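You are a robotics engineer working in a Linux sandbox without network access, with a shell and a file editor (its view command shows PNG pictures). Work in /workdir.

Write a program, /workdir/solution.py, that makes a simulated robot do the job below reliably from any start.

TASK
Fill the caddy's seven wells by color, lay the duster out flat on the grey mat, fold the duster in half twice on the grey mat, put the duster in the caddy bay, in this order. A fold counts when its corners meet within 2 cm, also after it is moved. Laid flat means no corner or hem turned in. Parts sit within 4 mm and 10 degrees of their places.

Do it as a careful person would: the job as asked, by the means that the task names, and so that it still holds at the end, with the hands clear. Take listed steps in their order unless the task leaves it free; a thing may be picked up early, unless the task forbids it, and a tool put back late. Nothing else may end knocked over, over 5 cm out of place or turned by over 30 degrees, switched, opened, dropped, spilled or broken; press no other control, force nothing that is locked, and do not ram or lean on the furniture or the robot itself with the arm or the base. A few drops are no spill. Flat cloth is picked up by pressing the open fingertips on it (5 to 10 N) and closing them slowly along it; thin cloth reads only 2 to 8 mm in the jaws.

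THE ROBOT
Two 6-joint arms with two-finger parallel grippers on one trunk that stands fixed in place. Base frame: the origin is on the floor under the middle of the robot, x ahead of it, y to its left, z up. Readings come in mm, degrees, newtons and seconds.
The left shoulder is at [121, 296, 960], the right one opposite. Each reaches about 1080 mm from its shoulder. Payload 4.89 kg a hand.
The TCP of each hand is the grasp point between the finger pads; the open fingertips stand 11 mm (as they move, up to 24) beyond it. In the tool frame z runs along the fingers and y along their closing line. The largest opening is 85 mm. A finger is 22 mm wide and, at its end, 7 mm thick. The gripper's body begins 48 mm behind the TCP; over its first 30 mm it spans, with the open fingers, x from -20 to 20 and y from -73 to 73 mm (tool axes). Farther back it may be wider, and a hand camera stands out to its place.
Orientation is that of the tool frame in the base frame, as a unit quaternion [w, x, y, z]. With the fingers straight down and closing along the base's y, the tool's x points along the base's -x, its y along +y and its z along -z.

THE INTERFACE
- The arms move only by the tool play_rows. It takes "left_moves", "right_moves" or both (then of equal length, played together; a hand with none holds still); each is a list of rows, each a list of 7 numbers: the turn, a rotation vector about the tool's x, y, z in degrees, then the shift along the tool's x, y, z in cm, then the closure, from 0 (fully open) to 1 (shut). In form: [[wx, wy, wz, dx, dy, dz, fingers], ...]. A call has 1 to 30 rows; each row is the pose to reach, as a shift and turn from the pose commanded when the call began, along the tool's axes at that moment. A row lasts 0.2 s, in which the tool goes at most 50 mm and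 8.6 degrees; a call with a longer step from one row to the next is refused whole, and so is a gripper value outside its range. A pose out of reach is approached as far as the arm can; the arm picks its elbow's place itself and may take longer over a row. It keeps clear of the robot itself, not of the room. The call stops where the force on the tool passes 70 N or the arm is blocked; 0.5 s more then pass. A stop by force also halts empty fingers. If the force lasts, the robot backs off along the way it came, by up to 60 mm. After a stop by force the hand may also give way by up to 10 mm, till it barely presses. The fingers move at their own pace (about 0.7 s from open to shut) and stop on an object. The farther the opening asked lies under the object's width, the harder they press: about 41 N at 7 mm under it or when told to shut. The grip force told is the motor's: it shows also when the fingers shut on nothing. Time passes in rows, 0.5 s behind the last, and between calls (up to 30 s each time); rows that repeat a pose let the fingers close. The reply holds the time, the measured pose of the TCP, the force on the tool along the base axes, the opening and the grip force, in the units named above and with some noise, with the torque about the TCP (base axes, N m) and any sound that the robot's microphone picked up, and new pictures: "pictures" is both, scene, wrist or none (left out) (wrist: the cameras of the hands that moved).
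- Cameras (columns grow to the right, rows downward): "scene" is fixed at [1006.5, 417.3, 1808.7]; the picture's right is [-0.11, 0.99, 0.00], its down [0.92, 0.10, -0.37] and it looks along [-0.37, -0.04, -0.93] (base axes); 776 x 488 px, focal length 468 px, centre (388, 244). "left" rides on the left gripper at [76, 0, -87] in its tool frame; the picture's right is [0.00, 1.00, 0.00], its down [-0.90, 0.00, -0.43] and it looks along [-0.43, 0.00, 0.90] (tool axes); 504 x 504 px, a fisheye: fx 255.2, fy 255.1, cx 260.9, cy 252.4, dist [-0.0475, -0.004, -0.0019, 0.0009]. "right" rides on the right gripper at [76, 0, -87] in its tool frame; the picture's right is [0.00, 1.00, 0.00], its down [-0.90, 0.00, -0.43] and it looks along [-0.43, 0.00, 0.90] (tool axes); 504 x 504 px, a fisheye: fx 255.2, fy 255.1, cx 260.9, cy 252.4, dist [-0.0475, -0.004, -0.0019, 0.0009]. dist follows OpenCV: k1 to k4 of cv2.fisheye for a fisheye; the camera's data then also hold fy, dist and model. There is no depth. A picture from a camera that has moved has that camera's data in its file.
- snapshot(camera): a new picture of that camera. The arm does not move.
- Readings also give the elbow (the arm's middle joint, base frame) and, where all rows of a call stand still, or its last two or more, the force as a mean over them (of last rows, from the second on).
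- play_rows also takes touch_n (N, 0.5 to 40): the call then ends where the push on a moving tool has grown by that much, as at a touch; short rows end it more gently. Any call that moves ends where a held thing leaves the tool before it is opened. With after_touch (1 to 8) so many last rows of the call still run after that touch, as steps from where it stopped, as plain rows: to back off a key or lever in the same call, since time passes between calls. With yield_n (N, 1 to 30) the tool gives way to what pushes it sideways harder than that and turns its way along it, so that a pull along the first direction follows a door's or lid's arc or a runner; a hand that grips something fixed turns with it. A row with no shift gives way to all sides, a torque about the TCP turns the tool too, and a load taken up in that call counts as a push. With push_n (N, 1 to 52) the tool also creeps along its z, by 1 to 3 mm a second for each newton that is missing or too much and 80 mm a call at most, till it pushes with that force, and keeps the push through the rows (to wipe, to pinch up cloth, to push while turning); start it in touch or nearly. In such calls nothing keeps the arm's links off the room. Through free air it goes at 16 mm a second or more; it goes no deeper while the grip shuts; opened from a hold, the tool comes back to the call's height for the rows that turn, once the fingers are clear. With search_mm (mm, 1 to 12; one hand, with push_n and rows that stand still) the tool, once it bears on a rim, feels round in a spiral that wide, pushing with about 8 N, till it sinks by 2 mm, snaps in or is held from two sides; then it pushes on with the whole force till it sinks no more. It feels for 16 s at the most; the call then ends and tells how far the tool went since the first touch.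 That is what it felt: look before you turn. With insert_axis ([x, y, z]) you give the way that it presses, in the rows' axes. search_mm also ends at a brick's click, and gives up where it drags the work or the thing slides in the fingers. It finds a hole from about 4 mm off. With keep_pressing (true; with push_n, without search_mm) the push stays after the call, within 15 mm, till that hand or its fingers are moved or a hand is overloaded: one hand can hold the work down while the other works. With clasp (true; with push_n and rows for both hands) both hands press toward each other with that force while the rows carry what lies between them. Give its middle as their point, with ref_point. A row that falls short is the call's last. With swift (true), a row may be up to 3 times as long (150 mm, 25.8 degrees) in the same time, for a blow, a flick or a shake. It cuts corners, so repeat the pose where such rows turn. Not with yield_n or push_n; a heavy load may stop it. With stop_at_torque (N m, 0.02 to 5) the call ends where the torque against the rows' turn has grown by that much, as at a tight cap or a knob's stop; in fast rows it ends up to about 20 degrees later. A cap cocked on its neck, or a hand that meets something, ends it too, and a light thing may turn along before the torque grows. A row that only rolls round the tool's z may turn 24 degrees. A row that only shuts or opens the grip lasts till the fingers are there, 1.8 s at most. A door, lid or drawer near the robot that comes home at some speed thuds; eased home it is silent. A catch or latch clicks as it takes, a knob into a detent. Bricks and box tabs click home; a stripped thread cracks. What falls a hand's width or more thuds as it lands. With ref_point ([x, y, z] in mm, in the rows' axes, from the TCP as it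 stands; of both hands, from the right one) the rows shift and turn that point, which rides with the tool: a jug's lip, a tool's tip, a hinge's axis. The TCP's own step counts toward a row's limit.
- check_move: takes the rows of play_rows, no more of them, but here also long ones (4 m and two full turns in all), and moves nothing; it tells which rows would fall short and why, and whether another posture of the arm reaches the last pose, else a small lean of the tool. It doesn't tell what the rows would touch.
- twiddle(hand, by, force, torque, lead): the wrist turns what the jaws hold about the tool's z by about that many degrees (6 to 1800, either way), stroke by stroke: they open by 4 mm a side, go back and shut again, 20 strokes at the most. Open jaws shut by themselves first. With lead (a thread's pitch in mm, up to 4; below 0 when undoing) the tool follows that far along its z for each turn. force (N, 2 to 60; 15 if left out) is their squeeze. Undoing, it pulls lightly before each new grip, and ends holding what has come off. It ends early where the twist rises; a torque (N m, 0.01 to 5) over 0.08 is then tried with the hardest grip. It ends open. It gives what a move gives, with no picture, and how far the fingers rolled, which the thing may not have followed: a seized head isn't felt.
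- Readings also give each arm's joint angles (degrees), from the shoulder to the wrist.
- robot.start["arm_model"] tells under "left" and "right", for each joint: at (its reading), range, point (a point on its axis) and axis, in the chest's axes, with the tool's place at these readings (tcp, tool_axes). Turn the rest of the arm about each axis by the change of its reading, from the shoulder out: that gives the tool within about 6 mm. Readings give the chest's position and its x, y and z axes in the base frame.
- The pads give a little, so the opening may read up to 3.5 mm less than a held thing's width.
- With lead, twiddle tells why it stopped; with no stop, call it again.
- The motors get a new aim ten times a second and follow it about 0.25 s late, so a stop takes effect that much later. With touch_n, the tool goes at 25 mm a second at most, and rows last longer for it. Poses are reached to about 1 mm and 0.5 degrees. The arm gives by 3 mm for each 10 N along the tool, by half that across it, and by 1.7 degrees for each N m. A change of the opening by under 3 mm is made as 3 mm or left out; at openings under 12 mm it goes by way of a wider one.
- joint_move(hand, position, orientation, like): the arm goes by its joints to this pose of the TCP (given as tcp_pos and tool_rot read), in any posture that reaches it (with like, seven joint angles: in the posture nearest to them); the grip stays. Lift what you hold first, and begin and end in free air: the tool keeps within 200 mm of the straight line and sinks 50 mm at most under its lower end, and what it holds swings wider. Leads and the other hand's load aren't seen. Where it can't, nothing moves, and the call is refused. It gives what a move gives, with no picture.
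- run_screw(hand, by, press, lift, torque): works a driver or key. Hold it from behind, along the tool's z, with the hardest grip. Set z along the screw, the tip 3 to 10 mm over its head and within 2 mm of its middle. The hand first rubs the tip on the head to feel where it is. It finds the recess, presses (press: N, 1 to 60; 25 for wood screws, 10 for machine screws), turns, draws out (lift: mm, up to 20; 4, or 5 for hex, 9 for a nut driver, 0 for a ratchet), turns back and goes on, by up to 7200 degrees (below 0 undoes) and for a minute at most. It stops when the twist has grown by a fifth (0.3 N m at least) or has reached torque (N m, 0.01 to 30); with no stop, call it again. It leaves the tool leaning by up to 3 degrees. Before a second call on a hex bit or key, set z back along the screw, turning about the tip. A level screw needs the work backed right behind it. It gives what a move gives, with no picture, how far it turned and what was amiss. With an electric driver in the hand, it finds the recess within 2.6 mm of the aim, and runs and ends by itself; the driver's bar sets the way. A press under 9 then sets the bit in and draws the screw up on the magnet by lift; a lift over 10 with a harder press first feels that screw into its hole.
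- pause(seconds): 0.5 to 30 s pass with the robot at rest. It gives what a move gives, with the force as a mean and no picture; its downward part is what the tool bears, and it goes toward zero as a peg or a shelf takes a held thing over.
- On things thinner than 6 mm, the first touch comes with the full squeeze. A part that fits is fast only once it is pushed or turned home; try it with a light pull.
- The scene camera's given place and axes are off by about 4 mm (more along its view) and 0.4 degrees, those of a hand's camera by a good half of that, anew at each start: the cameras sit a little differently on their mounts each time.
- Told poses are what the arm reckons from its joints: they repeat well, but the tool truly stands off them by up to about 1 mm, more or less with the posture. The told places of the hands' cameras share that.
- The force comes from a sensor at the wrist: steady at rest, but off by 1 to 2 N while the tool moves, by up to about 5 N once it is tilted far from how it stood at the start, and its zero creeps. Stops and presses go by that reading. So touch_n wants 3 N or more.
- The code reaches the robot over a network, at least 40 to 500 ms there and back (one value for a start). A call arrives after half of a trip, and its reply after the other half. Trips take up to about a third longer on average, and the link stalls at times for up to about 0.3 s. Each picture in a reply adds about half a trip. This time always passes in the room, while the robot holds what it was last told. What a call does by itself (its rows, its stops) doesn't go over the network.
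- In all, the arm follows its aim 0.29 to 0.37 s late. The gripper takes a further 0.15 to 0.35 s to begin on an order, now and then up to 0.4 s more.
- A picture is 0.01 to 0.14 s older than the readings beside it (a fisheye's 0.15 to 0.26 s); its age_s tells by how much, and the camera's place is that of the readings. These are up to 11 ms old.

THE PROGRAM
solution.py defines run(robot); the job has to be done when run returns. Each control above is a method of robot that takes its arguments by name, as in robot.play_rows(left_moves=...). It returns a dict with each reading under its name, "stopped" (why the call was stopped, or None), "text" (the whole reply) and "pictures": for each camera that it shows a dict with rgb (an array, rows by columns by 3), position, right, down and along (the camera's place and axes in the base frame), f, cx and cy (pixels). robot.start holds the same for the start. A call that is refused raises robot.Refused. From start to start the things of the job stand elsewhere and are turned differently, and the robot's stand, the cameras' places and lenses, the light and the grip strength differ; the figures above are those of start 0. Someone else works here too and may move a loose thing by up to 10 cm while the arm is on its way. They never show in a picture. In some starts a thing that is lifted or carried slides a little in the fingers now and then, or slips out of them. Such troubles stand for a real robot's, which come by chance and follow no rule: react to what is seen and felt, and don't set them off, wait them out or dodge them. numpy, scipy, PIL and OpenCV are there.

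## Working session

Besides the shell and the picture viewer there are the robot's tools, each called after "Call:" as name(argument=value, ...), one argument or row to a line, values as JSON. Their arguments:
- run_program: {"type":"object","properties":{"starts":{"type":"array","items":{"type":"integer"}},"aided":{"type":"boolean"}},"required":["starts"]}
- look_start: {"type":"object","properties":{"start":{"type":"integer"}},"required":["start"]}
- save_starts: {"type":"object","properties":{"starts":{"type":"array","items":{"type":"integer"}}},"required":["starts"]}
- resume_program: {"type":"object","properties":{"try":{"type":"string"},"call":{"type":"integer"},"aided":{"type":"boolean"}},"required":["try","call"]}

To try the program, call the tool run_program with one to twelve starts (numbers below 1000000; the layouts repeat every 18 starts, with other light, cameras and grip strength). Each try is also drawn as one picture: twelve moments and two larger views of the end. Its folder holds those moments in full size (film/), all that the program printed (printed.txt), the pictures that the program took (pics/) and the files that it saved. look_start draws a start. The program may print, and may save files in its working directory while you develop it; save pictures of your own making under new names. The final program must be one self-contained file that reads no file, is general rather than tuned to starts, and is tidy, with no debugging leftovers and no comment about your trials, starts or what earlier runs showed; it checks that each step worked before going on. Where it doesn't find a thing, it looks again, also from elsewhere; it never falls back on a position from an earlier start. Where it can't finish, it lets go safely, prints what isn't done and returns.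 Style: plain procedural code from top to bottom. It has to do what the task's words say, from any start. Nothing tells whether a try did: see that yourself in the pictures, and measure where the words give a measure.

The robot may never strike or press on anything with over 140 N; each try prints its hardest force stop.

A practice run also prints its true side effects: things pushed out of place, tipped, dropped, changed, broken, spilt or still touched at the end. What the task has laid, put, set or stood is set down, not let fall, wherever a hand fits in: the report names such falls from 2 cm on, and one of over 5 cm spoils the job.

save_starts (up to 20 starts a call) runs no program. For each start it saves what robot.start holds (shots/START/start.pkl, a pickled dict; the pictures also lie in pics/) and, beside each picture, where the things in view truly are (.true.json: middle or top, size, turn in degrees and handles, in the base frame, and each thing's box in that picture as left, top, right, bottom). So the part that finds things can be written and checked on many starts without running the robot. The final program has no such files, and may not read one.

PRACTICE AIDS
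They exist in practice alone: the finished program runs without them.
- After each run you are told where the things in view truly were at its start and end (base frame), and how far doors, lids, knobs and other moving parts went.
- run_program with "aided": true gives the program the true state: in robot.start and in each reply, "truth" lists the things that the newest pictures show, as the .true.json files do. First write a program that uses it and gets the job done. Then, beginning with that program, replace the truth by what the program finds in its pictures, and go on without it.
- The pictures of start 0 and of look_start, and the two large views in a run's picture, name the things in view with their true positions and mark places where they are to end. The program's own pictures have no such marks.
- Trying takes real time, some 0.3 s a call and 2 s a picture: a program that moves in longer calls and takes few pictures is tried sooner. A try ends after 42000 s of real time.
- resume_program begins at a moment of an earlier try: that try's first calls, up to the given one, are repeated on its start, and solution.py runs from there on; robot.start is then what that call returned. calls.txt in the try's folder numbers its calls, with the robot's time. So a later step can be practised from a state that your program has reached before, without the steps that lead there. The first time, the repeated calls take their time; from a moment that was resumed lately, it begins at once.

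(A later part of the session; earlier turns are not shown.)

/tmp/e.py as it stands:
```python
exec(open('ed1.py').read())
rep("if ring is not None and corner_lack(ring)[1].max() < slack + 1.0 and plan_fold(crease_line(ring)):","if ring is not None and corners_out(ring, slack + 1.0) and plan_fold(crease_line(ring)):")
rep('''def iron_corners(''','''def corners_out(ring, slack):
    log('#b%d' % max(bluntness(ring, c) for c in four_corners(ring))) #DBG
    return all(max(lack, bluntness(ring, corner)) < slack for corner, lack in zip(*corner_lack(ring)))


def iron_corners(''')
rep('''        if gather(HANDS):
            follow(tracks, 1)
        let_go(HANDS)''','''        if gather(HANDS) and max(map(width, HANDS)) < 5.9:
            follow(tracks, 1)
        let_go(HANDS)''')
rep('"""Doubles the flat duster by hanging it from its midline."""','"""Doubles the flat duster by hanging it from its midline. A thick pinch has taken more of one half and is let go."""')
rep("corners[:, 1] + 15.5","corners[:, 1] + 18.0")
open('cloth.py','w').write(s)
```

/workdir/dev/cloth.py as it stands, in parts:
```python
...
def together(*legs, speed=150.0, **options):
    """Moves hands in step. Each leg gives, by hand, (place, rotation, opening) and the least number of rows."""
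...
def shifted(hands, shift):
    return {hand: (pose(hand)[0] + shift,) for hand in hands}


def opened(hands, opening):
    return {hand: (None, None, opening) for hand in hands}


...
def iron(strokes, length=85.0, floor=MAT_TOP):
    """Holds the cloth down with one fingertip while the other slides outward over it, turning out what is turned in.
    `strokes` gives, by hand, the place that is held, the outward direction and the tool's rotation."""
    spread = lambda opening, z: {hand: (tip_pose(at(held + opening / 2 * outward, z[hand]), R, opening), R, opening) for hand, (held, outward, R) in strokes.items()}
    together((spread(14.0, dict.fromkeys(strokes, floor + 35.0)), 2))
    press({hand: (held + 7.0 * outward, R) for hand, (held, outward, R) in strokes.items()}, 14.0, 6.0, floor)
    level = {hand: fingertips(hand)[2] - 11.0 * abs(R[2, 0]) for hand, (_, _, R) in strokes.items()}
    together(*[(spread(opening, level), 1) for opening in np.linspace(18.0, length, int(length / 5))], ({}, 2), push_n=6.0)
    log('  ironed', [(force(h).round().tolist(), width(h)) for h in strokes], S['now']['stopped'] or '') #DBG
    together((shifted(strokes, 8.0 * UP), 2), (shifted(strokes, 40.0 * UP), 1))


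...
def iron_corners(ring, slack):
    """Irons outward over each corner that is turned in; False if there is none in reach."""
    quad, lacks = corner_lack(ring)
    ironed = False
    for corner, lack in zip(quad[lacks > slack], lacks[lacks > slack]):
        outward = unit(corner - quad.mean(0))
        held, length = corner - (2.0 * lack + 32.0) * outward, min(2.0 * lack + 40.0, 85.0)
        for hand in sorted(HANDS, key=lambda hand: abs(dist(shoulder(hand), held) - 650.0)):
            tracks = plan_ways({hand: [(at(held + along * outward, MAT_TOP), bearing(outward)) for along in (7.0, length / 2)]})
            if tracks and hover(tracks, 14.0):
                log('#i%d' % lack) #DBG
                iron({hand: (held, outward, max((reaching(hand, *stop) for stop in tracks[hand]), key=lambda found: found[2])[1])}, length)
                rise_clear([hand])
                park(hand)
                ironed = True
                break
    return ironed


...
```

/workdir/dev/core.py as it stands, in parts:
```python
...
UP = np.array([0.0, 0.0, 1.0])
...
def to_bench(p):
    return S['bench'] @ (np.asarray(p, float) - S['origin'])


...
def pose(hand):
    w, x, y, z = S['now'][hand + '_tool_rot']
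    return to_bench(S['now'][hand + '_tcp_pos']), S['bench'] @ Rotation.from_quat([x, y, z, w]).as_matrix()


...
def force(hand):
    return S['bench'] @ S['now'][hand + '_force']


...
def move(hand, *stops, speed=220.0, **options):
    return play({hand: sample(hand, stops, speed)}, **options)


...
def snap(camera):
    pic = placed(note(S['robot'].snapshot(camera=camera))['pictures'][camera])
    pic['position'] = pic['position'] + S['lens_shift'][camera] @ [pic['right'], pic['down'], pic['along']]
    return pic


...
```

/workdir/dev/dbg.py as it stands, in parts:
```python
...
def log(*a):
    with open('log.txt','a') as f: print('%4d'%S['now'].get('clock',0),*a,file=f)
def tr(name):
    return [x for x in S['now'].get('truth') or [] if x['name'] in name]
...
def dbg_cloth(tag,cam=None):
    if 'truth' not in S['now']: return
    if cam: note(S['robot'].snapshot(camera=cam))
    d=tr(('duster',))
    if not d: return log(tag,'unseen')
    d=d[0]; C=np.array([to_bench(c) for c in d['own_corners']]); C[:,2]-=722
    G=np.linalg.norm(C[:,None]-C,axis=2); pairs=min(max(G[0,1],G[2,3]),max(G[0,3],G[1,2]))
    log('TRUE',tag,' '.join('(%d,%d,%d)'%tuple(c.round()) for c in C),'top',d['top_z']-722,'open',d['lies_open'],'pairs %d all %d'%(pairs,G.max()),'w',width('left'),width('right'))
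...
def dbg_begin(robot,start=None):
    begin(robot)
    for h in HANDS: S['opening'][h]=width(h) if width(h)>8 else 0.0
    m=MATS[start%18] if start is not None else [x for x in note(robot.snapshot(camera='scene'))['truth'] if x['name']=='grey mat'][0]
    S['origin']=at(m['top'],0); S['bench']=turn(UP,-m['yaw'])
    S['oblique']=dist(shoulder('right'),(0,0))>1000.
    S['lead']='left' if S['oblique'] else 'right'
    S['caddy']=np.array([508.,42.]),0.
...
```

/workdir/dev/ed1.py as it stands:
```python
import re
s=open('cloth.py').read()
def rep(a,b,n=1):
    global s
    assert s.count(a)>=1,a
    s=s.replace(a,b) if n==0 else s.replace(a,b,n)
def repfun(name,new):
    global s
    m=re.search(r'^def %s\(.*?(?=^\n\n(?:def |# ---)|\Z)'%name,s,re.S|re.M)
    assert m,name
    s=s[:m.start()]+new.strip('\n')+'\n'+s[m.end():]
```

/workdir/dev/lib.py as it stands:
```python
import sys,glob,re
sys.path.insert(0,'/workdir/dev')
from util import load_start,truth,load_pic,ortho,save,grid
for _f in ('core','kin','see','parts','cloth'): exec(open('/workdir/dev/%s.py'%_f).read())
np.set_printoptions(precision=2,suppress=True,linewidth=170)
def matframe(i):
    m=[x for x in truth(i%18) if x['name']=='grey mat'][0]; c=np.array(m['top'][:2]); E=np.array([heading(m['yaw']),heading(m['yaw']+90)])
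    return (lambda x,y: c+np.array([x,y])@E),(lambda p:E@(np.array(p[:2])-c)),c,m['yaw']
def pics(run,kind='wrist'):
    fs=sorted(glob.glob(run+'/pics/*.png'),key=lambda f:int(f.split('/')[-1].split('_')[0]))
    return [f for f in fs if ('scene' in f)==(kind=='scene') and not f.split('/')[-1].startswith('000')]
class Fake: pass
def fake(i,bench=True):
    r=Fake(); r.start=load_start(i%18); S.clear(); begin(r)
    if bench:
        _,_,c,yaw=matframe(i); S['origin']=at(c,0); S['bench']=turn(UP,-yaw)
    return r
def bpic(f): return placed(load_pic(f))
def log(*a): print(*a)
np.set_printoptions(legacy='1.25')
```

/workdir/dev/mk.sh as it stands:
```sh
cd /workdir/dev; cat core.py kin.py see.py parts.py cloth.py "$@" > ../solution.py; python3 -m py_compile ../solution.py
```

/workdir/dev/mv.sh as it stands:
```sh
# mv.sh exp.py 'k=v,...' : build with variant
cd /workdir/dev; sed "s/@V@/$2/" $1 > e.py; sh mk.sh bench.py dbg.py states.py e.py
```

```bash
cd /workdir/runs; cut -c1-200 157_start211/log.txt | tail -32; echo; cut -c1-200 157_start212/log.txt | tail -32
```

```text
   6 true_up right 0.74 -1.4
  13 true_up left 0.9 0.7
  13 WELLS
  13   parts [(39, [283, 185, 746], 0), (39, [426, 186, 746], 0), (39, [354, 106, 746], 0), (19, [296, 26, 745], 0), (19, [269, 120, 745], 0), (19, [249, 65, 745], 0)]
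  27 felt True -8.9 -7.2 [ 0.1 -1.   0.1]
  29 # bench [1.3 0.6] -0.16
  33 TRUE survey (233,-176,-1) (291,-246,-2) (346,-30,0) (236,-33,0) top 54.0 open 0.35 pairs 110 all 222 w 0.0 0.0
  33 drag [238.86 -37.65] -91 (246.19953690723005, 70.0)
  41   corner left [238.86 -37.65] [-3.4   0.18]
  50   gathered [(6.3, 1.9)] 
  65 TRUE survey (-47,-223,0) (195,-139,1) (127,68,1) (-151,-5,2) top 26.0 open 0.75 pairs 240 all 370 w 45.2 0.0
  65 lay 5.6 [ 192. -139.] [123.  66.] [-1. -0.] True
  73   corner left [123.05  65.69] [3.77 0.6 ]
  74   corner right [ 192.5  -138.94] [0.64 0.08]
  88   gathered [(8.6, 3.4), (7.5, 4.2)] 
  96   taut 256.0 1.9 1.9
 114   ironed [([4.0, 1.0, 5.0], 85.9), ([3.0, -1.0, 5.0], 85.5)] 
 125   ironed [([3.0, 1.0, 4.0], 85.5), ([2.0, -2.0, 7.0], 85.5)] 
 140 TRUE survey (173,-146,7) (-117,-186,1) (-177,72,9) (107,141,1) top 14.0 open 0.96 pairs 292 all 411 w 84.7 85.1
 140 flat? 0.947 [296. 287. 287. 292.] [ 5.2  7.9  0.6 15.7] 9.7
 144 #i15
 153   ironed [([2.0, 3.0, 6.0], 73.7)] 
 161 TRUE survey (394,-491,-714) (183,-579,-718) (254,-559,-721) (230,-281,-719) top -672.0 open 0.42 pairs 265 all 302 w 84.7 71.4
 175 # second look
 185 # second look
 198 # second look
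 209 # second look
 221 # second look
 225 SHORT  ["of reach, approached as far as the arm can: row 15 (row 15: the arm would meet the robot's body; short by 19.0 mm and 7.0 degrees)"]
 230 # second look
 230 TROUBLE the duster is not to be seen
 230 END 404.9718382358551

  36 TRUE survey (234,-132,-1) (286,-213,-2) (318,-2,-1) (198,-36,3) top 61.0 open 0.34 pairs 124 all 213 w 0.0 0.0
  36 drag [194.94 -37.77] -75 (218.30730421810532, 70.0)
  40   corner right [194.94 -37.77] [ 4.75 -0.13]
  49   gathered [(8.1, 1.9)] 
  65 TRUE survey (34,-147,2) (166,-97,1) (68,56,1) (-162,8,1) top 37.0 open 0.59 pairs 234 all 344 w 0.0 44.8
  65 lay 6.1 [160. -97.] [47. 99.] [ 0. -1.] True
  75   corner left [47.36 99.42] [0.63 6.32]
  76   corner right [160.47 -97.32] [3.98 1.62]
  91   gathered [(7.0, 6.7), (11.1, 2.9)] 
 100   taut 220.0 1.6 2.4
 118 TRUE survey (119,116,4) (118,-124,10) (-119,-114,37) (-132,74,1) top 37.0 open 0.74 pairs 240 all 332 w 44.8 45.1
 118 lay 6.3 [115. 115.] [-134.   73.] [ 0. -1.] True
 129   corner left [-133.8    72.95] [4.1  0.12]
 131   corner right [114.56 114.6 ] [0.99 1.72]
 144   gathered [(8.3, 6.1), (6.0, 4.5)] 
 152   taut 260.0 1.9 1.9
 169   ironed [([1.0, 2.0, 5.0], 86.1), ([-1.0, 3.0, 4.0], 86.1)] 
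 181   ironed [([1.0, 2.0, 4.0], 86.1), ([-1.0, 3.0, 4.0], 86.1)] 
 193 TRUE survey (136,-210,16) (150,67,1) (-129,80,1) (-135,-202,9) top 22.0 open 0.95 pairs 279 all 393 w 85.1 85.1
 193 flat? 0.928 [287. 288. 292. 291.] [ 7.7  8.   9.4 12.3] 12.6
 198 #i9
 207   ironed [([4.0, -4.0, 7.0], 60.0)] 
 221 #i12
 230   ironed [([4.0, 2.0, 4.0], 66.4)] 
 238 TRUE survey (-726,-444,110) (-654,-442,-9) (-686,-405,72) (-748,-453,312) top 328.0 open 0.16 pairs 203 all 334 w 64.8 85.1
 252 # second look
 266 # second look
 279 # second look
 292 # second look
 306 # second look
 306 TROUBLE the duster is not to be seen
 306 END 811.1252188682556
```

View /workdir/runs/157_start212/film.png

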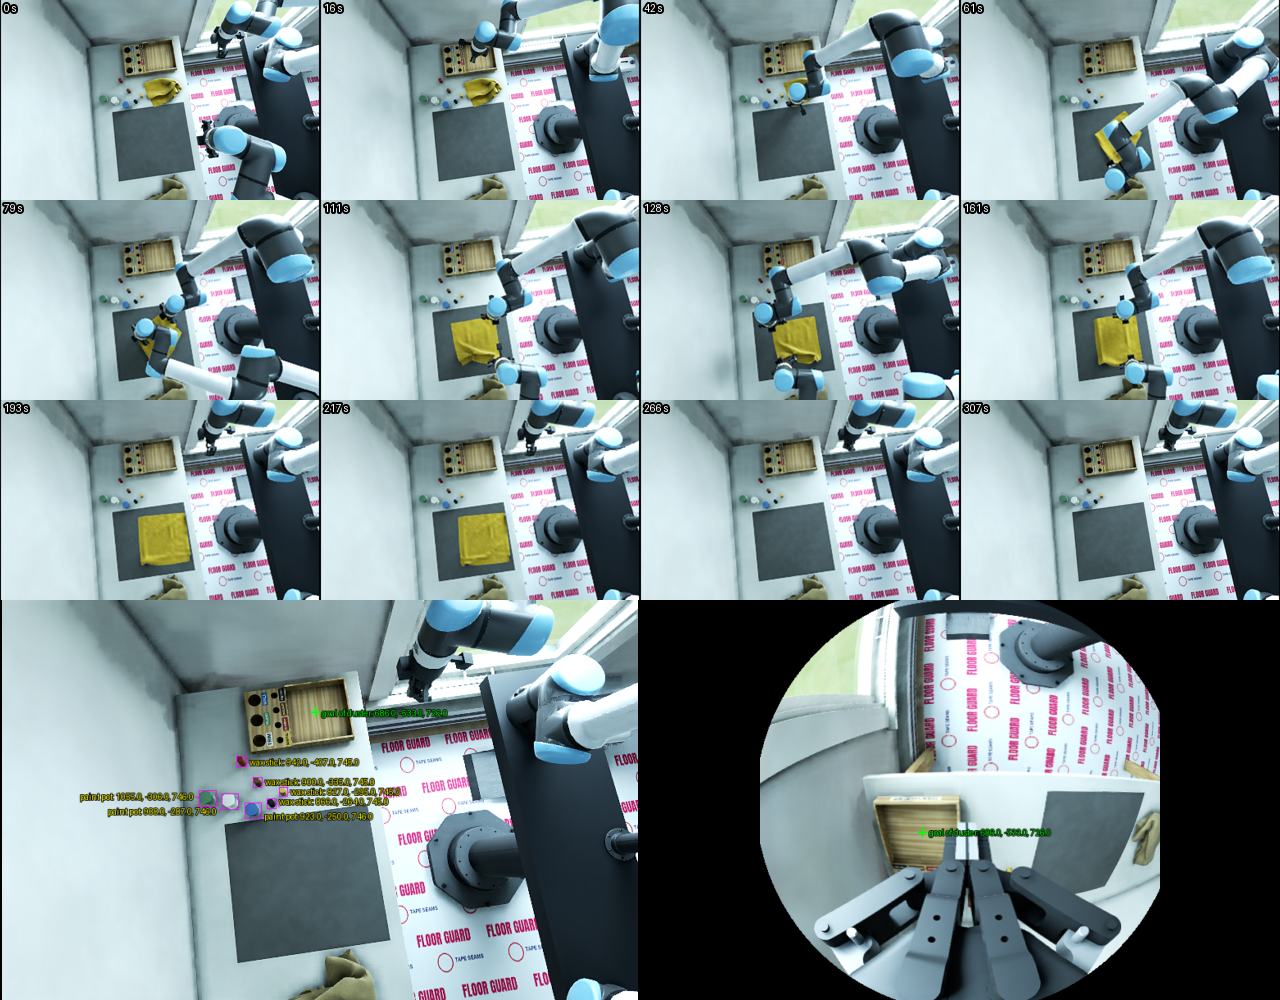

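```bash
cd /workdir/runs; ls 157_start212/pics | tail -30; tail -32 157_start212/calls.txt | cut -c1-220; echo; sed -n 55,75p 157_start211/calls.txt | cut -c1-220; cat ../dev/sv.py
```

```text
021_scene.json
021_scene.png
024_right.json
024_right.png
038_scene.json
038_scene.png
043_left.json
043_left.png
045_right.json
045_right.png
064_scene.json
064_scene.png
069_left.json
069_left.png
071_right.json
071_right.png
101_scene.json
101_scene.png
123_scene.json
123_scene.png
126_right.json
126_right.png
131_right.json
131_right.png
136_right.json
136_right.png
141_right.json
141_right.png
145_right.json
145_right.png
86 212.6 s play_rows
87 217.0 s play_rows
88 221.0 s play_rows
89 222.2 s play_rows
90 223.9 s play_rows
91 226.1 s play_rows
92 230.4 s play_rows
93 232.0 s play_rows
94 233.4 s play_rows
95 234.6 s play_rows
96 238.3 s play_rows
97 238.5 s snapshot
98 245.0 s play_rows
99 246.0 s play_rows
100 246.1 s snapshot
101 252.7 s play_rows
102 258.8 s play_rows
103 259.7 s play_rows
104 259.9 s snapshot
105 266.1 s play_rows
106 272.3 s play_rows
107 273.3 s play_rows
108 273.4 s snapshot
109 279.8 s play_rows
110 285.4 s play_rows
111 286.4 s play_rows
112 286.5 s snapshot
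113 292.4 s play_rows
114 298.8 s play_rows
115 299.8 s play_rows
116 299.9 s snapshot
117 306.6 s play_rows

55 128.6 s play_rows
56 129.9 s play_rows
57 131.0 s play_rows
58 135.5 s play_rows
59 138.6 s play_rows
60 140.8 s play_rows
61 140.9 s snapshot
62 144.8 s play_rows
63 145.9 s play_rows
64 147.6 s play_rows
65 149.7 s play_rows
66 153.6 s play_rows
67 155.8 s play_rows
68 157.0 s play_rows
69 158.1 s play_rows
70 161.8 s play_rows
71 161.9 s snapshot
72 168.2 s play_rows
73 170.0 s play_rows
74 170.2 s snapshot
75 175.7 s play_rows
# sv.py cols size RUN:start:first:last ... : ortho views of scene pictures
import sys,os
from lib import *
cols,size=int(sys.argv[1]),int(sys.argv[2]); ims=[]
for a in sys.argv[3:]:
    a=[int(v) for v in a.split(':')]+[0,9999]; run='/workdir/runs/%03d_start%d'%(a[0],a[1]); fake(a[1])
    last=None
    for f in pics(run,'scene'):
        n=int(f.split('/')[-1].split('_')[0])
        if not max(a[2],4)<=n<=(a[3] if len(a)>4 and a[3] else 9999): continue
        g=plan_grid((10,-25),(245,245),490/size)[::-1]
        im=np.nan_to_num(colours(bpic(f),g,724.)).astype(np.uint8)[:size,:size].copy()
        if last is not None and np.abs(cv2.blur(im,(9,9)).astype(int)-last).max()<14: continue
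        last=cv2.blur(im,(9,9)).astype(int)
        cv2.putText(im,'%d:%d'%(a[1],n),(2,14),0,0.5,(255,0,0),1); ims.append(im)
while len(ims)%cols: ims.append(ims[0]*0)
cv2.imwrite('/workdir/my/a.png',np.vstack([np.hstack(ims[i:i+cols]) for i in range(0,len(ims),cols)])[...,::-1]); print(len(ims))
```

```bash
cd /workdir/dev; cat > e20.py <<'E'


def run(robot):
    dbg_begin(robot, 212)
    import pickle
    hand = 'left'
    def show(tag):
        pic = snap(hand)
        dbg_cloth(tag)
        p, R = pose(hand)
        C = np.array([to_bench(c) for c in tr(('duster',))[0]['own_corners']])
        k = np.argmin(np.linalg.norm(C - p, axis=1))
        log('   corner in tool frame', (R.T @ (C[k] - p)).round(1), 'tcp', p.round(), 'force', force(hand).round(2))
    show('a')
    move(hand, (pose(hand)[0] + 60 * UP,), (None, None, None, 3))
    show('b')
    snap('scene')
    move(hand, (None, None, 85.0, 5))
    show('open')
    move(hand, (None, None, 20.0, 5))
    show('20')
    move(hand, (None, None, 0.0, 5))
    show('0')
    move(hand, (None, None, 60.0, 5))
    show('60')
    print(open('log.txt').read())
E
sh mv.sh e20.py ''
```

```text
(no output)
```

Call:
resume_program(
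  try="157_start212",
  call=93,
  aided=true,
)

```text
start 212: the program ran to its end; ended at 246 s after 12 calls; force stops 0; side effects: none; picture: runs/158_start212/film.png
truly, at the start (base frame, mm): paint pot middle [988.0, -287.0, 746.0], turned 8.0 degrees; paint pot middle [1055.0, -306.0, 746.0], turned -9.0 degrees; paint pot middle [923.0, -250.0, 746.0], turned -110.0 degrees; wax stick middle [827.0, -295.0, 745.0], turned -34.0 degrees; wax stick middle [942.0, -407.0, 745.0], turned 156.0 degrees; wax stick middle [900.0, -335.0, 745.0], turned -41.0 degrees; wax stick middle [866.0, -264.0, 745.0], turned -91.0 degrees; duster middle [675.0, -315.0, 734.0], its own corners [[666.0, -255.0, 721.0], [585.0, -308.0, 720.0], [796.0, -339.0, 721.0], [762.0, -219.0, 725.0]], 34% lying open; grey mat top [798.0, -25.0, 722.0], turned -90.0 degrees; caddy bay top [686.0, -533.0, 726.0], turned -90.0 degrees
truly, at the end (base frame, mm): paint pot middle [988.0, -287.0, 746.0], turned 8.0 degrees; paint pot middle [1055.0, -306.0, 746.0], turned -9.0 degrees; paint pot middle [923.0, -250.0, 746.0], turned -110.0 degrees; wax stick middle [827.0, -295.0, 745.0], turned -34.0 degrees; wax stick middle [942.0, -407.0, 745.0], turned 156.0 degrees; wax stick middle [900.0, -335.0, 745.0], turned -41.0 degrees; wax stick middle [866.0, -264.0, 745.0], turned -91.0 degrees; duster middle [687.0, 18.0, 727.0], its own corners [[541.0, -85.0, 737.0], [818.0, -138.0, 723.0], [817.0, 147.0, 730.0], [561.0, 160.0, 726.0]], 87% lying open; grey mat top [798.0, -25.0, 722.0], turned -90.0 degrees; caddy bay top [686.0, -533.0, 726.0], turned -90.0 degrees; work shorts middle [768.0, 330.0, 746.0], its own corners (two of the hem, then the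 upper outer ends) [[845.0, 302.0, 721.0], [668.0, 294.0, 721.0], [779.0, 334.0, 741.0], [789.0, 305.0, 748.0]], the middle of its top edge [840.0, 289.0, 744.0], 21% lying open; touch-up caddy middle [748.0, -533.0, 738.0], turned -90.0 degrees
 232 TRUE a (107,-237,15) (130,47,1) (-159,50,2) (-174,-227,40) top 54.0 open 0.95 pairs 285 all 411 w 64.8 85.1
 232    corner in tool frame [ 4.9 50.6 15.6] tcp [-140. -189.  778.] force [-0.7 -0.2 -1. ]
 234 TRUE b (73,-250,15) (119,29,1) (-171,24,10) (-174,-228,100) top 113.0 open 0.86 pairs 283 all 402 w 64.8 85.1
 234    corner in tool frame [ 5.9 50.9 16.1] tcp [-140. -189.  838.] force [-0.2  0.3 -1.2]
 236 TRUE open (60,-257,15) (113,20,1) (-172,19,8) (-185,-237,4) top 30.0 open 0.87 pairs 282 all 393 w 85.1 85.1
 236    corner in tool frame [  5.4  65.1 112.1] tcp [-140. -189.  838.] force [ 0.   0.  -0.8]
 239 TRUE 20 (60,-257,15) (113,20,1) (-172,19,8) (-185,-237,4) top 30.0 open 0.87 pairs 282 all 393 w 20.3 85.1
 239    corner in tool frame [  5.4  65.1 112.1] tcp [-140. -189.  838.] force [-0.1 -0.1 -1.4]
 243 TRUE 0 (60,-257,15) (113,20,1) (-172,19,8) (-185,-237,4) top 30.0 open 0.87 pairs 282 all 393 w 0.0 85.1
 243    corner in tool frame [  5.4  65.1 112.1] tcp [-140. -189.  838.] force [ 0.1 -0.3 -1.1]
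 246 TRUE 60 (60,-257,15) (113,20,1) (-172,19,8) (-185,-237,4) top 30.0 open 0.87 pairs 282 all 393 w 60.0 85.1
 246    corner in tool frame [  5.4  65.1 112.1] tcp [-140. -189.  838.] force [ 0.1  0.2 -0.8]
```

```bash
cd /workdir/runs/158_start212; ls pics; python3 - <<'E'
import cv2,glob,numpy as np
f=sorted(glob.glob('pics/*left.png'))[:4]
print(f)
ims=[cv2.imread(x) for x in f]
s=cv2.imread(sorted(glob.glob('pics/*scene.png'))[-1])
cv2.imwrite('/workdir/my/a.png',np.vstack([np.hstack(ims[:2]),np.hstack(ims[2:4])]))
E
```

```text
123_left.json
123_left.png
125_left.json
125_left.png
126_scene.json
126_scene.png
128_left.json
128_left.png
130_left.json
130_left.png
132_left.json
132_left.png
134_left.json
134_left.png
['pics/123_left.png', 'pics/125_left.png', 'pics/128_left.png', 'pics/130_left.png']
```

View /workdir/my/a.png

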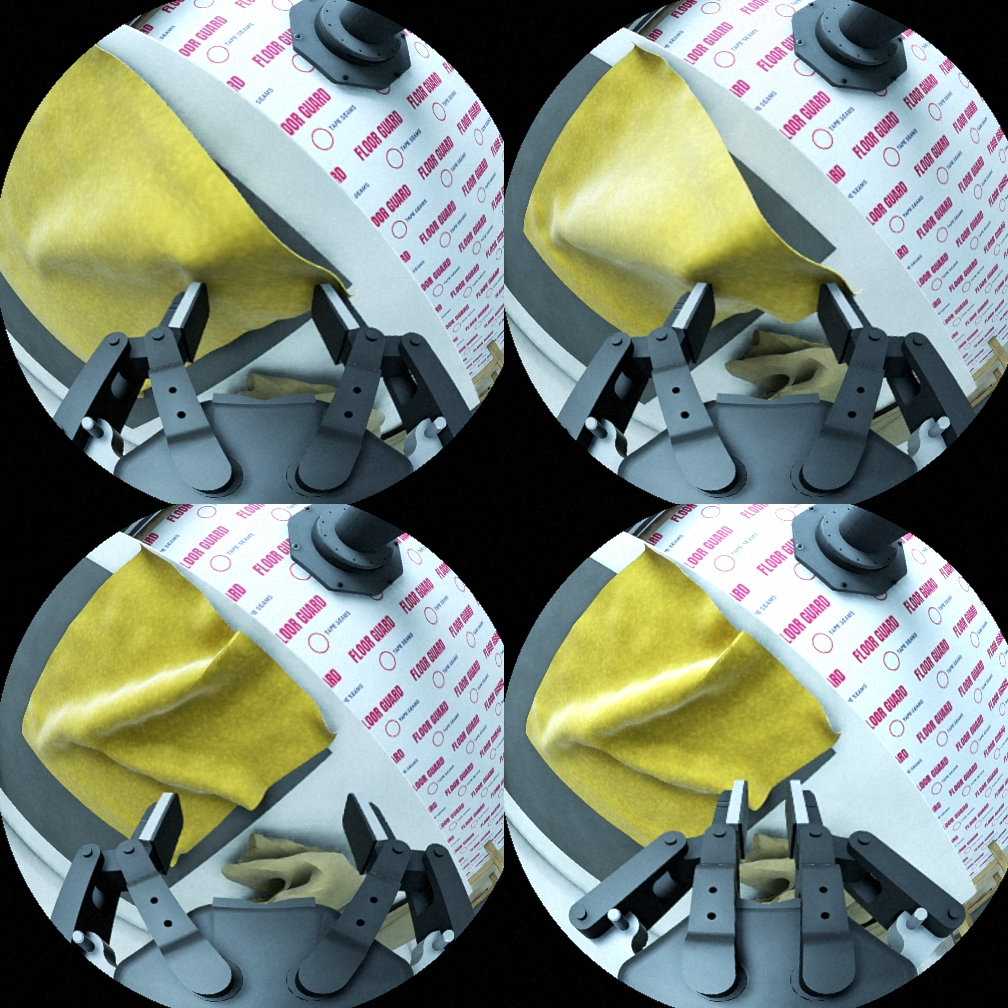

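```bash
cd /workdir/dev; python3 - <<'E'
exec(open('ed1.py').read())
rep("""    together((shifted(strokes, 8.0 * UP), 2), (shifted(strokes, 40.0 * UP), 1))
""","""    together((shifted(strokes, 8.0 * UP), 2), (opened(strokes, 85.0), 1), ({}, 2), (shifted(strokes, 40.0 * UP), 1))
""")
rep("min(2.0 * lack + 40.0, 85.0)","min(2.0 * lack + 40.0, 78.0)")
open('cloth.py','w').write(s)
E
cut -c1-230 ../runs/157_start213/log.txt | tail -42; cat t49.py
```

```text
 209 lay 1.9 [ 119. -199.] [130.  95.] [0. 1.] True
 221   corner left [ 118.71 -198.66] [2.07 1.45]
 223   corner right [130.05  94.59] [-1.21  0.15]
 237   gathered [(7.5, 2.1), (7.4, 6.3)] 
 248   taut 263.0 2.1 2.1
 266   ironed [([1.0, -3.0, 5.0], 86.1), ([0.0, -2.0, 6.0], 85.5)] 
 278   ironed [([1.0, -2.0, 6.0], 86.1), ([-0.0, -3.0, 5.0], 86.1)] 
 292 TRUE survey (154,-161,5) (151,121,18) (-136,138,1) (-143,-155,3) top 18.0 open 1.0 pairs 293 all 416 w 85.2 85.2
 292 flat? 0.976 [293. 292. 297. 296.] [2.4 9.3 3.7 3.9] 5.8
 300 close 0.948 [288.6 288.7 291.5 290.5] [[150, -161], [154, 128], [-135, 135], [-140, -157]] off [0.  1.8]
 300 #b8
 300   plan 25.0 right
 300 fold 1 [   5.05 -157.06] [  9.23 132.95] mid [   5.05 -157.06] [  9.23 132.95] ironed [0. 1.]
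 300 TRUE flat (154,-161,5) (151,121,18) (-136,138,1) (-143,-155,3) top 18.0 open 1.0 pairs 293 all 416 w 85.2 0.0
 300   plan 25.0 right
 326   gathered [(7.8, 2.1), (7.8, 1.5)] 
 350 TRUE survey (-13,-279,-12) (0,0,1) (-20,16,1) (-19,-279,-1) top 19.0 open 0.49 pairs 25 all 295 w 30.0 30.3
 357 close 0.464 [287.9 142.6 290.9 145.4] [[125, -276], [121, 12], [-22, 13], [-20, -278]] off [-1.   1.5]
 357 folded? 0.464 [ -6.4  -3.6 -10.1  -7.1] [ 2.4 10.7  6.6  4.3] 6.7
 357 # over [21. 23.]
 384 # faces [2.1, 2.4] 2.8
 384 TRUE gripped (-11,-281,13) (0,-2,1) (-20,12,1) (-17,-280,13) top 19.0 open 0.49 pairs 24 all 293 w 2.1 2.4
 396 # short 0.0
 396   trailing [[-23.0, -198.0], [123.5, -194.0]]
 396 TRUE back (-11,-113,100) (-4,-176,13) (-21,-193,7) (-17,-112,98) top 101.0 open 0.28 pairs 24 all 123 w 2.1 2.4
 413 TRUE survey (-22,-201,4) (-4,-180,3) (-21,-194,5) (-28,-196,11) top 19.0 open 0.26 pairs 22 all 29 w 15.9 16.5
 421 close 0.251 [147.2 150.6 150.4 148.7] [[123, -206], [127, -59], [-23, -51], [-26, -201]] off [-0.1 -1. ]
 421 folded? 0.251 [-1.8 -0.3  1.4  1.6] [6.6 1.8 3.  3.7] 4.1
 424 # apart [0.0, 0.5]
 429 sight_caddy 0.9 [505.87  41.23] 0.0
 429 stow True
 429 TRUE packet (-22,-201,4) (-4,-180,3) (-21,-194,5) (-28,-196,11) top 19.0 open 0.26 pairs 22 all 29 w 15.9 0.0
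 435 # fold seen 1.5 24.5
 445   scooped 3.6>3.6
 445 TRUE scooped (-16,-208,7) (-1,-188,4) (-21,-194,4) (-11,-197,10) top 29.0 open 0.24 pairs 20 all 25 w 15.9 3.6
 450 TRUE hanging (104,-66,11) (125,-77,5) (110,-56,4) (117,-70,11) top 42.0 open 0.23 pairs 24 all 25 w 15.9 3.3
 469 # bay [145. 145. 156. 154.] [-76.86 -87.22] [85.07 75.74]
 469 TRUE stowed (432,-53,13) (450,-65,8) (439,-44,7) (437,-59,15) top 24.0 open 0.26 pairs 22 all 23 w 15.9 0.0
 473 # apart [0.0, 7.5]
 473 folded? 0.255 [-4.5 -3.6  5.2  7.3] [4.3 1.7 2.  6.5] 6.1
 473 #DONE
 479 END 1071.4795196056366
# close views saved in rings.pkl
import sys,pickle
from lib import *
def closes(runs,tag=None):
    for run in runs:
        for f in sorted(glob.glob('/workdir/runs/%s_start*/rings.pkl'%run)):
            s=int(re.search(r'start(\d+)',f)[1])
            for r in pickle.load(open(f,'rb')):
                if len(r)>7 and r[7] is not None and (tag is None or r[1]==tag):
                    pic=dict(r[7]); pic=without_hand(pic)
                    yield s,r[0],r[1],r[2],r[3],pic
if __name__=='__main__':
    ims=[]
    for s,t,tag,ring,C,pic in closes(sys.argv[2:],sys.argv[1]):
        z=731. if tag=='close135' else 727.
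        c=ring.mean(0)+20*heading(int(tag[5:]))
        g=plan_grid(c,(90,90),0.6)[::-1]
        im=np.nan_to_num(colours(pic,g,z)).astype(np.uint8)[:300,:300].copy()
        a=0
        if C is not None:
            for p in C:
                q=pic['position']+(p-pic['position'])*(z-pic['position'][2])/(p[2]-pic['position'][2])
                cv2.circle(im,(int(150+(q[0]-c[0])/0.6),int(150-(q[1]-c[1])/0.6)),2,(255,0,0),-1)
            a=np.linalg.norm(C[:,None]-C,axis=2).max()
        cv2.putText(im,'%d:%d a%d'%(s,t,a),(2,290),0,0.5,(0,0,255),1); ims.append(im)
    cols=5
    while len(ims)%cols: ims.append(ims[0]*0)
    cv2.imwrite('/workdir/my/a.png',np.vstack([np.hstack(ims[i:i+cols]) for i in range(0,len(ims),cols)])[...,::-1]); print(len(ims))
```

```bash
cd /workdir/dev; cat lib.py; cat t25b.py; ls t5[2-4].py; head -30 t53.py t54.py
```

```text
import sys,glob,re
sys.path.insert(0,'/workdir/dev')
from util import load_start,truth,load_pic,ortho,save,grid
for _f in ('core','kin','see','parts','cloth'): exec(open('/workdir/dev/%s.py'%_f).read())
np.set_printoptions(precision=2,suppress=True,linewidth=170)
def matframe(i):
    m=[x for x in truth(i%18) if x['name']=='grey mat'][0]; c=np.array(m['top'][:2]); E=np.array([heading(m['yaw']),heading(m['yaw']+90)])
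    return (lambda x,y: c+np.array([x,y])@E),(lambda p:E@(np.array(p[:2])-c)),c,m['yaw']
def pics(run,kind='wrist'):
    fs=sorted(glob.glob(run+'/pics/*.png'),key=lambda f:int(f.split('/')[-1].split('_')[0]))
    return [f for f in fs if ('scene' in f)==(kind=='scene') and not f.split('/')[-1].startswith('000')]
class Fake: pass
def fake(i,bench=True):
    r=Fake(); r.start=load_start(i%18); S.clear(); begin(r)
    if bench:
        _,_,c,yaw=matframe(i); S['origin']=at(c,0); S['bench']=turn(UP,-yaw)
    return r
def bpic(f): return placed(load_pic(f))
def log(*a): print(*a)
np.set_printoptions(legacy='1.25')
import sys,glob,re,numpy as np
np.set_printoptions(precision=0,suppress=True,legacy='1.25')
def C(l): return np.array([[int(v) for v in m] for m in re.findall(r'\((-?\d+),(-?\d+),(-?\d+)\)',l)],float)
for run in sys.argv[1:]:
  for f in sorted(glob.glob('/workdir/runs/%s_start*/log.txt'%run)):
    s=int(re.search(r'start(\d+)',f)[1]); st=0
    for l in open(f):
        if 'TRUE flat' in l: c0=C(l); st=1; out='%d%s'%(s,'D' if s%18 in(0,2,4,5,8,11,13,17) else 'H')
        elif st==1 and ' plan ' in l: out+=' in'+l.split()[2][:2]
        elif st==1 and 'gathered' in l: out+=' w '+' '.join('%.1f'%w for _,w in eval(l.split('gathered')[1].split(']')[0]+']'))
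        elif st==1 and 'TRUE survey' in l:
            c=C(l); o=np.argsort(c0[:,1]); st=2
            for nm,p in (('near',o[:2]),('far',o[2:])):
                p=p[np.argsort(c0[p,0])]; d=c[p[1]]-c[p[0]]; out+=' %s %+3d %+3d'%(nm,d[0],d[1])
        elif st==2 and 'folded?' in l: print(out,l.split('folded?')[1].strip()); st=0
t52.py
t53.py
t54.py
==> t53.py <==
# corners at the flat stage: crops from the close view with true offset
import sys,json
from lib import *
def C(l): return np.array([[int(v) for v in m] for m in re.findall(r'\((-?\d+),(-?\d+),(-?\d+)\)',l)],float)
ims=[];rows=[]
for run in sys.argv[1:]:
  for f in sorted(glob.glob('/workdir/runs/%s_start*/log.txt'%run)):
    s=int(re.search(r'start(\d+)',f)[1]); d=f[:-8]; fake(s)
    flats=[C(l) for l in open(f) if 'TRUE flat' in l]
    if not flats: continue
    done=set()
    for pf in pics(d)[::-1]:
        j=json.load(open(pf[:-4]+'.json'))
        if abs(j['position'][2]-1100)>8: continue
        p=without_hand(bpic(pf)); ring=duster_outline(p,724.)
        if ring is None or share(ring)<0.88: continue
        quad,lack=corner_lack(ring)
        for n,c in enumerate(flats):
            D=dist(quad[:,None],c)
            if np.sort(D.min(1))[:2].max()<7 and D.min(1).max()<45 and n not in done:
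                done.add(n)
                for k in range(4):
                    t=c[D[k].argmin()]; rows.append((D[k].min(),lack[k],t[2],run,s))
                    if D[k].min()>10 or lack[k]>7:
                        g=plan_grid(quad[k]+22*unit(quad.mean(0)-quad[k]),(37,37),0.5,bearing(quad[k-3]-quad[k]))[::-1]
                        im=np.nan_to_num(colours(p,g,724.)).astype(np.uint8)[:148,:148].copy()
                        cv2.putText(im,'%d d%d l%.0f z%d'%(s,D[k].min(),lack[k],t[2]),(2,12),0,0.42,(255,0,0),1); ims.append((D[k].min(),im))
rows=np.array(sorted(rows),object)
for lo,hi in((0,5),(5,6),(6,7),(7,8),(8,9),(9,10),(10,12),(12,30)):
    m=(rows[:,1]>=lo)&(rows[:,1]<hi); print('lack',lo,hi,m.sum(),[int(x) for x in rows[m,0] if x>11])

==> t54.py <==
# corners at the flat stage: crops from the close view with true offset
import sys,json
from lib import *
def C(l): return np.array([[int(v) for v in m] for m in re.findall(r'\((-?\d+),(-?\d+),(-?\d+)\)',l)],float)
ims=[];rows=[]
for run in sys.argv[1:]:
  for f in sorted(glob.glob('/workdir/runs/%s_start*/log.txt'%run)):
    s=int(re.search(r'start(\d+)',f)[1]); d=f[:-8]; fake(s)
    flats=[C(l) for l in open(f) if 'TRUE flat' in l]
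    if not flats: continue
    done=set()
    for pf in pics(d)[::-1]:
        j=json.load(open(pf[:-4]+'.json'))
        if abs(j['position'][2]-1100)>8: continue
        p=without_hand(bpic(pf)); ring=duster_outline(p,724.)
        if ring is None or share(ring)<0.88: continue
        quad,lack=corner_lack(ring); lack=[bluntness(ring,c) for c in quad]
        for n,c in enumerate(flats):
            D=dist(quad[:,None],c)
            if np.sort(D.min(1))[:2].max()<7 and D.min(1).max()<45 and n not in done:
                done.add(n)
                for k in range(4):
                    t=c[D[k].argmin()]; rows.append((D[k].min(),lack[k],t[2],run,s))
                    if D[k].min()>10 or lack[k]>3:
                        g=plan_grid(quad[k]+22*unit(quad.mean(0)-quad[k]),(37,37),0.5,bearing(quad[k-3]-quad[k]))[::-1]
                        im=np.nan_to_num(colours(p,g,724.)).astype(np.uint8)[:148,:148].copy()
                        cv2.putText(im,'%d d%d l%.0f z%d'%(s,D[k].min(),lack[k],t[2]),(2,12),0,0.42,(255,0,0),1); ims.append((lack[k],im))
rows=np.array(sorted(rows),object)
for lo,hi in((0,5),(5,6),(6,7),(7,8),(8,9),(9,10),(10,12),(12,30)):
    m=(rows[:,1]>=lo)&(rows[:,1]<hi); print('lack',lo,hi,m.sum(),[int(x) for x in rows[m,0] if x>11])
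```

```bash
cd /workdir/dev; cat > t56.py <<'E'
# flat-stage signs against the error of fold 1
import sys,glob,re,numpy as np
def C(l): return np.array([[int(v) for v in m] for m in re.findall(r'\((-?\d+),(-?\d+),(-?\d+)\)',l)],float)
rows=[]
for run in sys.argv[1:]:
  for f in sorted(glob.glob('/workdir/runs/%s_start*/log.txt'%run)):
    s=int(re.search(r'start(\d+)',f)[1]); st=0; b='-'
    for l in open(f):
        if 'flat?' in l: lack=max(map(float,re.findall(r'\[(.*?)\]',l)[1].split()))
        if '#b' in l and 'bench' not in l: b=l.split('#b')[1].strip()
        if 'TRUE flat' in l: c0=C(l); st=1; w=''; top=re.search(r'top ([\d.]+)',l)[1]
        elif st==1 and 'gathered' in l: w=' '.join('%.1f'%w for _,w in eval(l.split('gathered')[1].split(']')[0]+']'))
        elif st==1 and 'TRUE survey' in l:
            c=C(l); o=np.argsort(c0[:,1]); st=2; out=''; e=0
            for nm,p in (('near',o[:2]),('far',o[2:])):
                p=p[np.argsort(c0[p,0])]; d=c[p[1]]-c[p[0]]; out+=' | z %2d %2d>%2d %2d d %+3d %+3d'%(*c0[p,2],*c[p,2],d[0],d[1]); e=max(e,np.hypot(*d[:2]))
        elif st==2 and 'folded?' in l: rows.append((c0[:,2].max(),'%s %d l%4.1f b%2s w %s%s  e %2d %s'%(run,s,lack,b,w,out,e,'***'*int(e>15)),e,lack)); st=0
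for r in sorted(rows): print(r[1])
E
python3 t56.py 152 153 154 155 156 157
```

```text
156 207 l 5.8 b 4 w 2.1 2.1 | z  1  1>-3 -6 d  +5  -8 | z  1  1> 7  6 d  +4  -2  e  9 
153 186 l 7.9 b - w 2.0 6.0 | z  1  1>-11 -10 d  +9  +1 | z  3  1> 6  6 d +25  +1  e 25 ***
153 189 l 4.6 b - w 3.6 2.4 | z  1  3>-4 -7 d  +3  -3 | z  1  3> 4  5 d  +5  -5  e  7 
155 199 l 6.0 b - w 2.0 8.8 | z  2  4>-2 -3 d  +4  +5 | z  3  1> 6  2 d +28 +11  e 30 ***
155 200 l 6.8 b - w 2.1 2.1 | z  1  4>-11 -22 d  +4  +0 | z  1  1> 2  1 d  +4  -1  e  4 
152 184 l 6.3 b - w 1.9 4.5 | z  1  5>-2 -15 d  +5  +0 | z  1  1> 1  1 d  +0  -1  e  5 
154 204 l 5.5 b - w 2.6 1.9 | z  1  1>-13 -13 d -10  +5 | z  5  1>12  5 d +11  +9  e 14 
155 203 l 5.0 b - w 5.1 1.9 | z  1  1>-3 -15 d +10  -2 | z  5  1> 9  7 d  +2  -4  e 10 
156 203 l 3.6 b 5 w 4.5 1.9 | z  1  5>-8 -17 d  +6  +7 | z  2  1> 2  2 d  +6  +1  e  9 
152 175 l 9.3 b - w 2.3 2.8 | z  2  3>-2 -13 d  -2  -5 | z  6  1> 9  8 d  +0  -6  e  6 
156 209 l 7.0 b 5 w 2.8 3.1 | z  6  1> 0 -1 d  +2  -3 | z  4  1> 6  5 d  +1  +7  e  7 
152 179 l 8.4 b - w 1.9 3.6 | z  1  5>-5 -14 d  +9  -9 | z  7  1>11  4 d  +2  -8  e 12 
153 190 l 6.3 b - w 2.0 5.3 | z  1  2>-10 -11 d  +6  -1 | z  6  7> 9  1 d  -2  +4  e  6 
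153 193 l 4.4 b - w 1.6 2.0 | z  7  3> 1 -11 d  +6  +1 | z  6  1>12  8 d  +3  -2  e  6 
153 193 l 9.3 b - w 2.0 2.0 | z  7  1> 1 -8 d  +2  -1 | z  1  1> 3  1 d +25  +3  e 25 ***
153 195 l 8.1 b - w 3.3 3.3 | z  7  3> 5 -17 d +13  -2 | z  1  1> 8  6 d  +1  -5  e 13 
155 198 l 5.6 b - w 3.9 3.9 | z  7  1>-5 -6 d  -5  +8 | z  1  5> 2  1 d  +1  +7  e  9 
155 206 l 9.8 b - w 2.9 2.1 | z  2  1> 6  7 d  +5  -5 | z  7  2>15  8 d  -1  -3  e  7 
155 209 l 9.2 b - w 1.9 3.1 | z  1  1> 6  9 d  -2 +17 | z  7  1>10  2 d -15 +13  e 19 ***
156 201 l 5.6 b 5 w 2.0 2.0 | z  7  1> 5 -2 d  +9  +1 | z  1  4> 1  1 d  +6  +3  e  9 
157 219 l 5.3 b 4 w 1.9 6.3 | z  7  1> 1 -5 d  +8  +2 | z  1  5> 1  1 d  +4  +2  e  8 
152 185 l 5.1 b - w 1.6 1.9 | z  5  1> 2 -3 d  +3  +0 | z  6  8> 7  1 d  +2  +1  e  3 
153 191 l 8.0 b - w 2.1 2.1 | z  8  1> 9  5 d  +1  +5 | z  3  1> 2  4 d  +6 +12  e 13 
155 204 l 3.2 b - w 3.2 1.9 | z  1  8>-4 -27 d +14  +6 | z  5  1>10  1 d  -4 -12  e 15 ***
155 204 l 5.4 b - w 1.9 1.9 | z  1  3>-8 -15 d  +1  +3 | z  8  1> 7  5 d  +5  +1  e  5 
156 206 l 3.7 b 3 w 2.1 2.1 | z  3  1> 0 -1 d  +5  +3 | z  8  1>12  6 d  +0  +3  e  5 
157 221 l 5.0 b 2 w 2.1 2.1 | z  8  1>-4 -5 d  +4  +7 | z  8  6> 9  1 d  +4  +7  e  8 
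152 174 l 6.1 b - w 2.0 4.0 | z  1  5>-2 -3 d  +2  +7 | z  9  3> 6  6 d +30  +8  e 31 ***
152 182 l 7.5 b - w 2.3 2.0 | z  1  7>-2 -15 d  +2  +1 | z  6  9> 6  2 d  +3  -4  e  5 
153 196 l 4.6 b - w 5.2 5.2 | z  1  5>-4 -13 d  +2  +1 | z  9  1>15  9 d  +4  -2  e  4 
156 204 l 7.0 b 3 w 2.9 3.2 | z  1  1>-3 -13 d  +3  -5 | z  9  1>12  6 d  -6  -8  e 10 
152 176 l18.8 b - w 3.6 4.0 | z  6 10> 6  1 d  +8  +6 | z  6  6> 8  1 d  +7  +4  e 10 
152 177 l 6.9 b - w 4.0 2.1 | z  2 10>-6 -17 d  +6 +13 | z  5  1> 6  1 d  +3  +9  e 14 
153 187 l 5.4 b - w 1.7 2.0 | z  1  9>-14 -14 d  +1  +0 | z 10  8>12  1 d +12  +3  e 12 
153 194 l14.6 b - w 2.7 2.3 | z 10  1>10  0 d -21 -27 | z  6  1>26 17 d  +9  +2  e 34 ***
154 202 l 6.4 b - w 2.1 3.5 | z 10  4>-12 -21 d +28  +1 | z  1  1> 1  1 d  +0  -6  e 28 ***
155 202 l 8.1 b - w 2.1 2.1 | z  1  4>-14 -26 d  +0  +4 | z 10  1>10  1 d  +1  -2  e  4 
155 202 l 9.4 b - w 2.1 5.6 | z  7  1> 6 -4 d  -3  +1 | z 10 10>18  1 d  -3  +5  e  5 
155 205 l 6.8 b - w 2.1 2.1 | z  1 10>-10 -15 d  +4  +5 | z  1  1> 1  2 d  +3  +7  e  7 
157 215 l 6.2 b 7 w 4.9 2.1 | z  1  0>-12 -9 d  +8  -2 | z 10  1>19  9 d  +3  +0  e  8 
157 217 l 5.2 b 4 w 1.6 3.6 | z  1  1>-10 -12 d  +3  -1 | z 10  9> 3  2 d  +7  -1  e  7 
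155 201 l 6.0 b - w 2.0 2.0 | z 11 10> 1 -12 d  +6  +7 | z  1  5> 1  1 d  +3  +2  e  9 
155 207 l 9.8 b - w 2.1 2.1 | z 11  1> 3 -8 d +10  -2 | z  1  1> 4  4 d  +8  -6  e 10 
156 202 l 6.0 b 2 w 2.1 2.4 | z 11  1> 5 -4 d  +4  +4 | z  8  2> 9  1 d  -1  +4  e  5 
156 208 l 9.2 b 4 w 3.9 2.8 | z  7 11>-2 -15 d +32  -4 | z  1  1> 1  1 d  +9  +1  e 32 ***
157 216 l 7.1 b 4 w 4.0 4.8 | z  8  3>-4 -4 d  +6  +6 | z 11  6>11  1 d  +5  +6  e  8 
152 180 l 9.7 b - w 2.1 2.1 | z  1  3>-1 -14 d  +9  -3 | z 12  1> 9  1 d  +4  -6  e  9 
155 205 l 8.6 b - w 2.1 2.1 | z  7  2> 2 -5 d  +6  +4 | z 12  5>13  1 d  +2 +13  e 13 
156 199 l 6.6 b 3 w 2.0 2.0 | z  4  4>-4 -9 d  -1  +1 | z  5 12> 6  1 d  +4  -2  e  4 
156 205 l 5.7 b 6 w 3.3 2.7 | z 12  2>10 -2 d  +7  -4 | z  1  5> 1  1 d  +2  +1  e  8 
152 178 l14.4 b - w 6.5 2.0 | z  1 10>-5 -16 d  -3  +1 | z  4 13> 8  1 d  +3  -1  e  3 
155 201 l11.0 b - w 2.8 2.0 | z 13 13> 8 -17 d -20  +6 | z  4  1> 9  9 d +10  +4  e 20 ***
157 214 l 6.6 b 2 w 1.9 1.9 | z 10 13> 8 -15 d  +6  +7 | z  1  3> 2  1 d  +2  +6  e  9 
153 191 l12.5 b - w 2.5 2.5 | z  4 13>-8 -14 d  +3  +9 | z 14  1>15  8 d  -7 +10  e 12 
154 208 l 8.3 b - w 2.1 1.6 | z  2 14>-2 -14 d +10 +15 | z  1  2> 2  1 d  +8 +14  e 18 ***
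155 207 l 6.6 b - w 2.1 2.1 | z  1  7>-9 -11 d  +1  +3 | z  9 14> 9  1 d +13  +5  e 13 
155 208 l 9.9 b - w 3.9 3.9 | z  1 14>-8 -20 d  +3  +3 | z  8 16> 8  1 d +20 -20  e 28 ***
157 218 l 8.5 b 4 w 2.1 1.5 | z  1 15> 1 -14 d  +0  +3 | z 16  1>18  5 d  -9  +5  e 10 
152 181 l 6.1 b - w 1.9 1.9 | z  8  6> 3 -12 d +12  -4 | z 12 17>12  1 d  +1  +0  e 12 
153 194 l12.6 b - w 3.9 2.3 | z  1 13>-11 -17 d +10 +15 | z  1 17> 4  1 d  +1  +5  e 18 ***
157 213 l 9.3 b 8 w 2.1 1.5 | z  3  5>-1 -12 d  +6  +0 | z  1 18> 1  1 d +20 -16  e 25 ***
```

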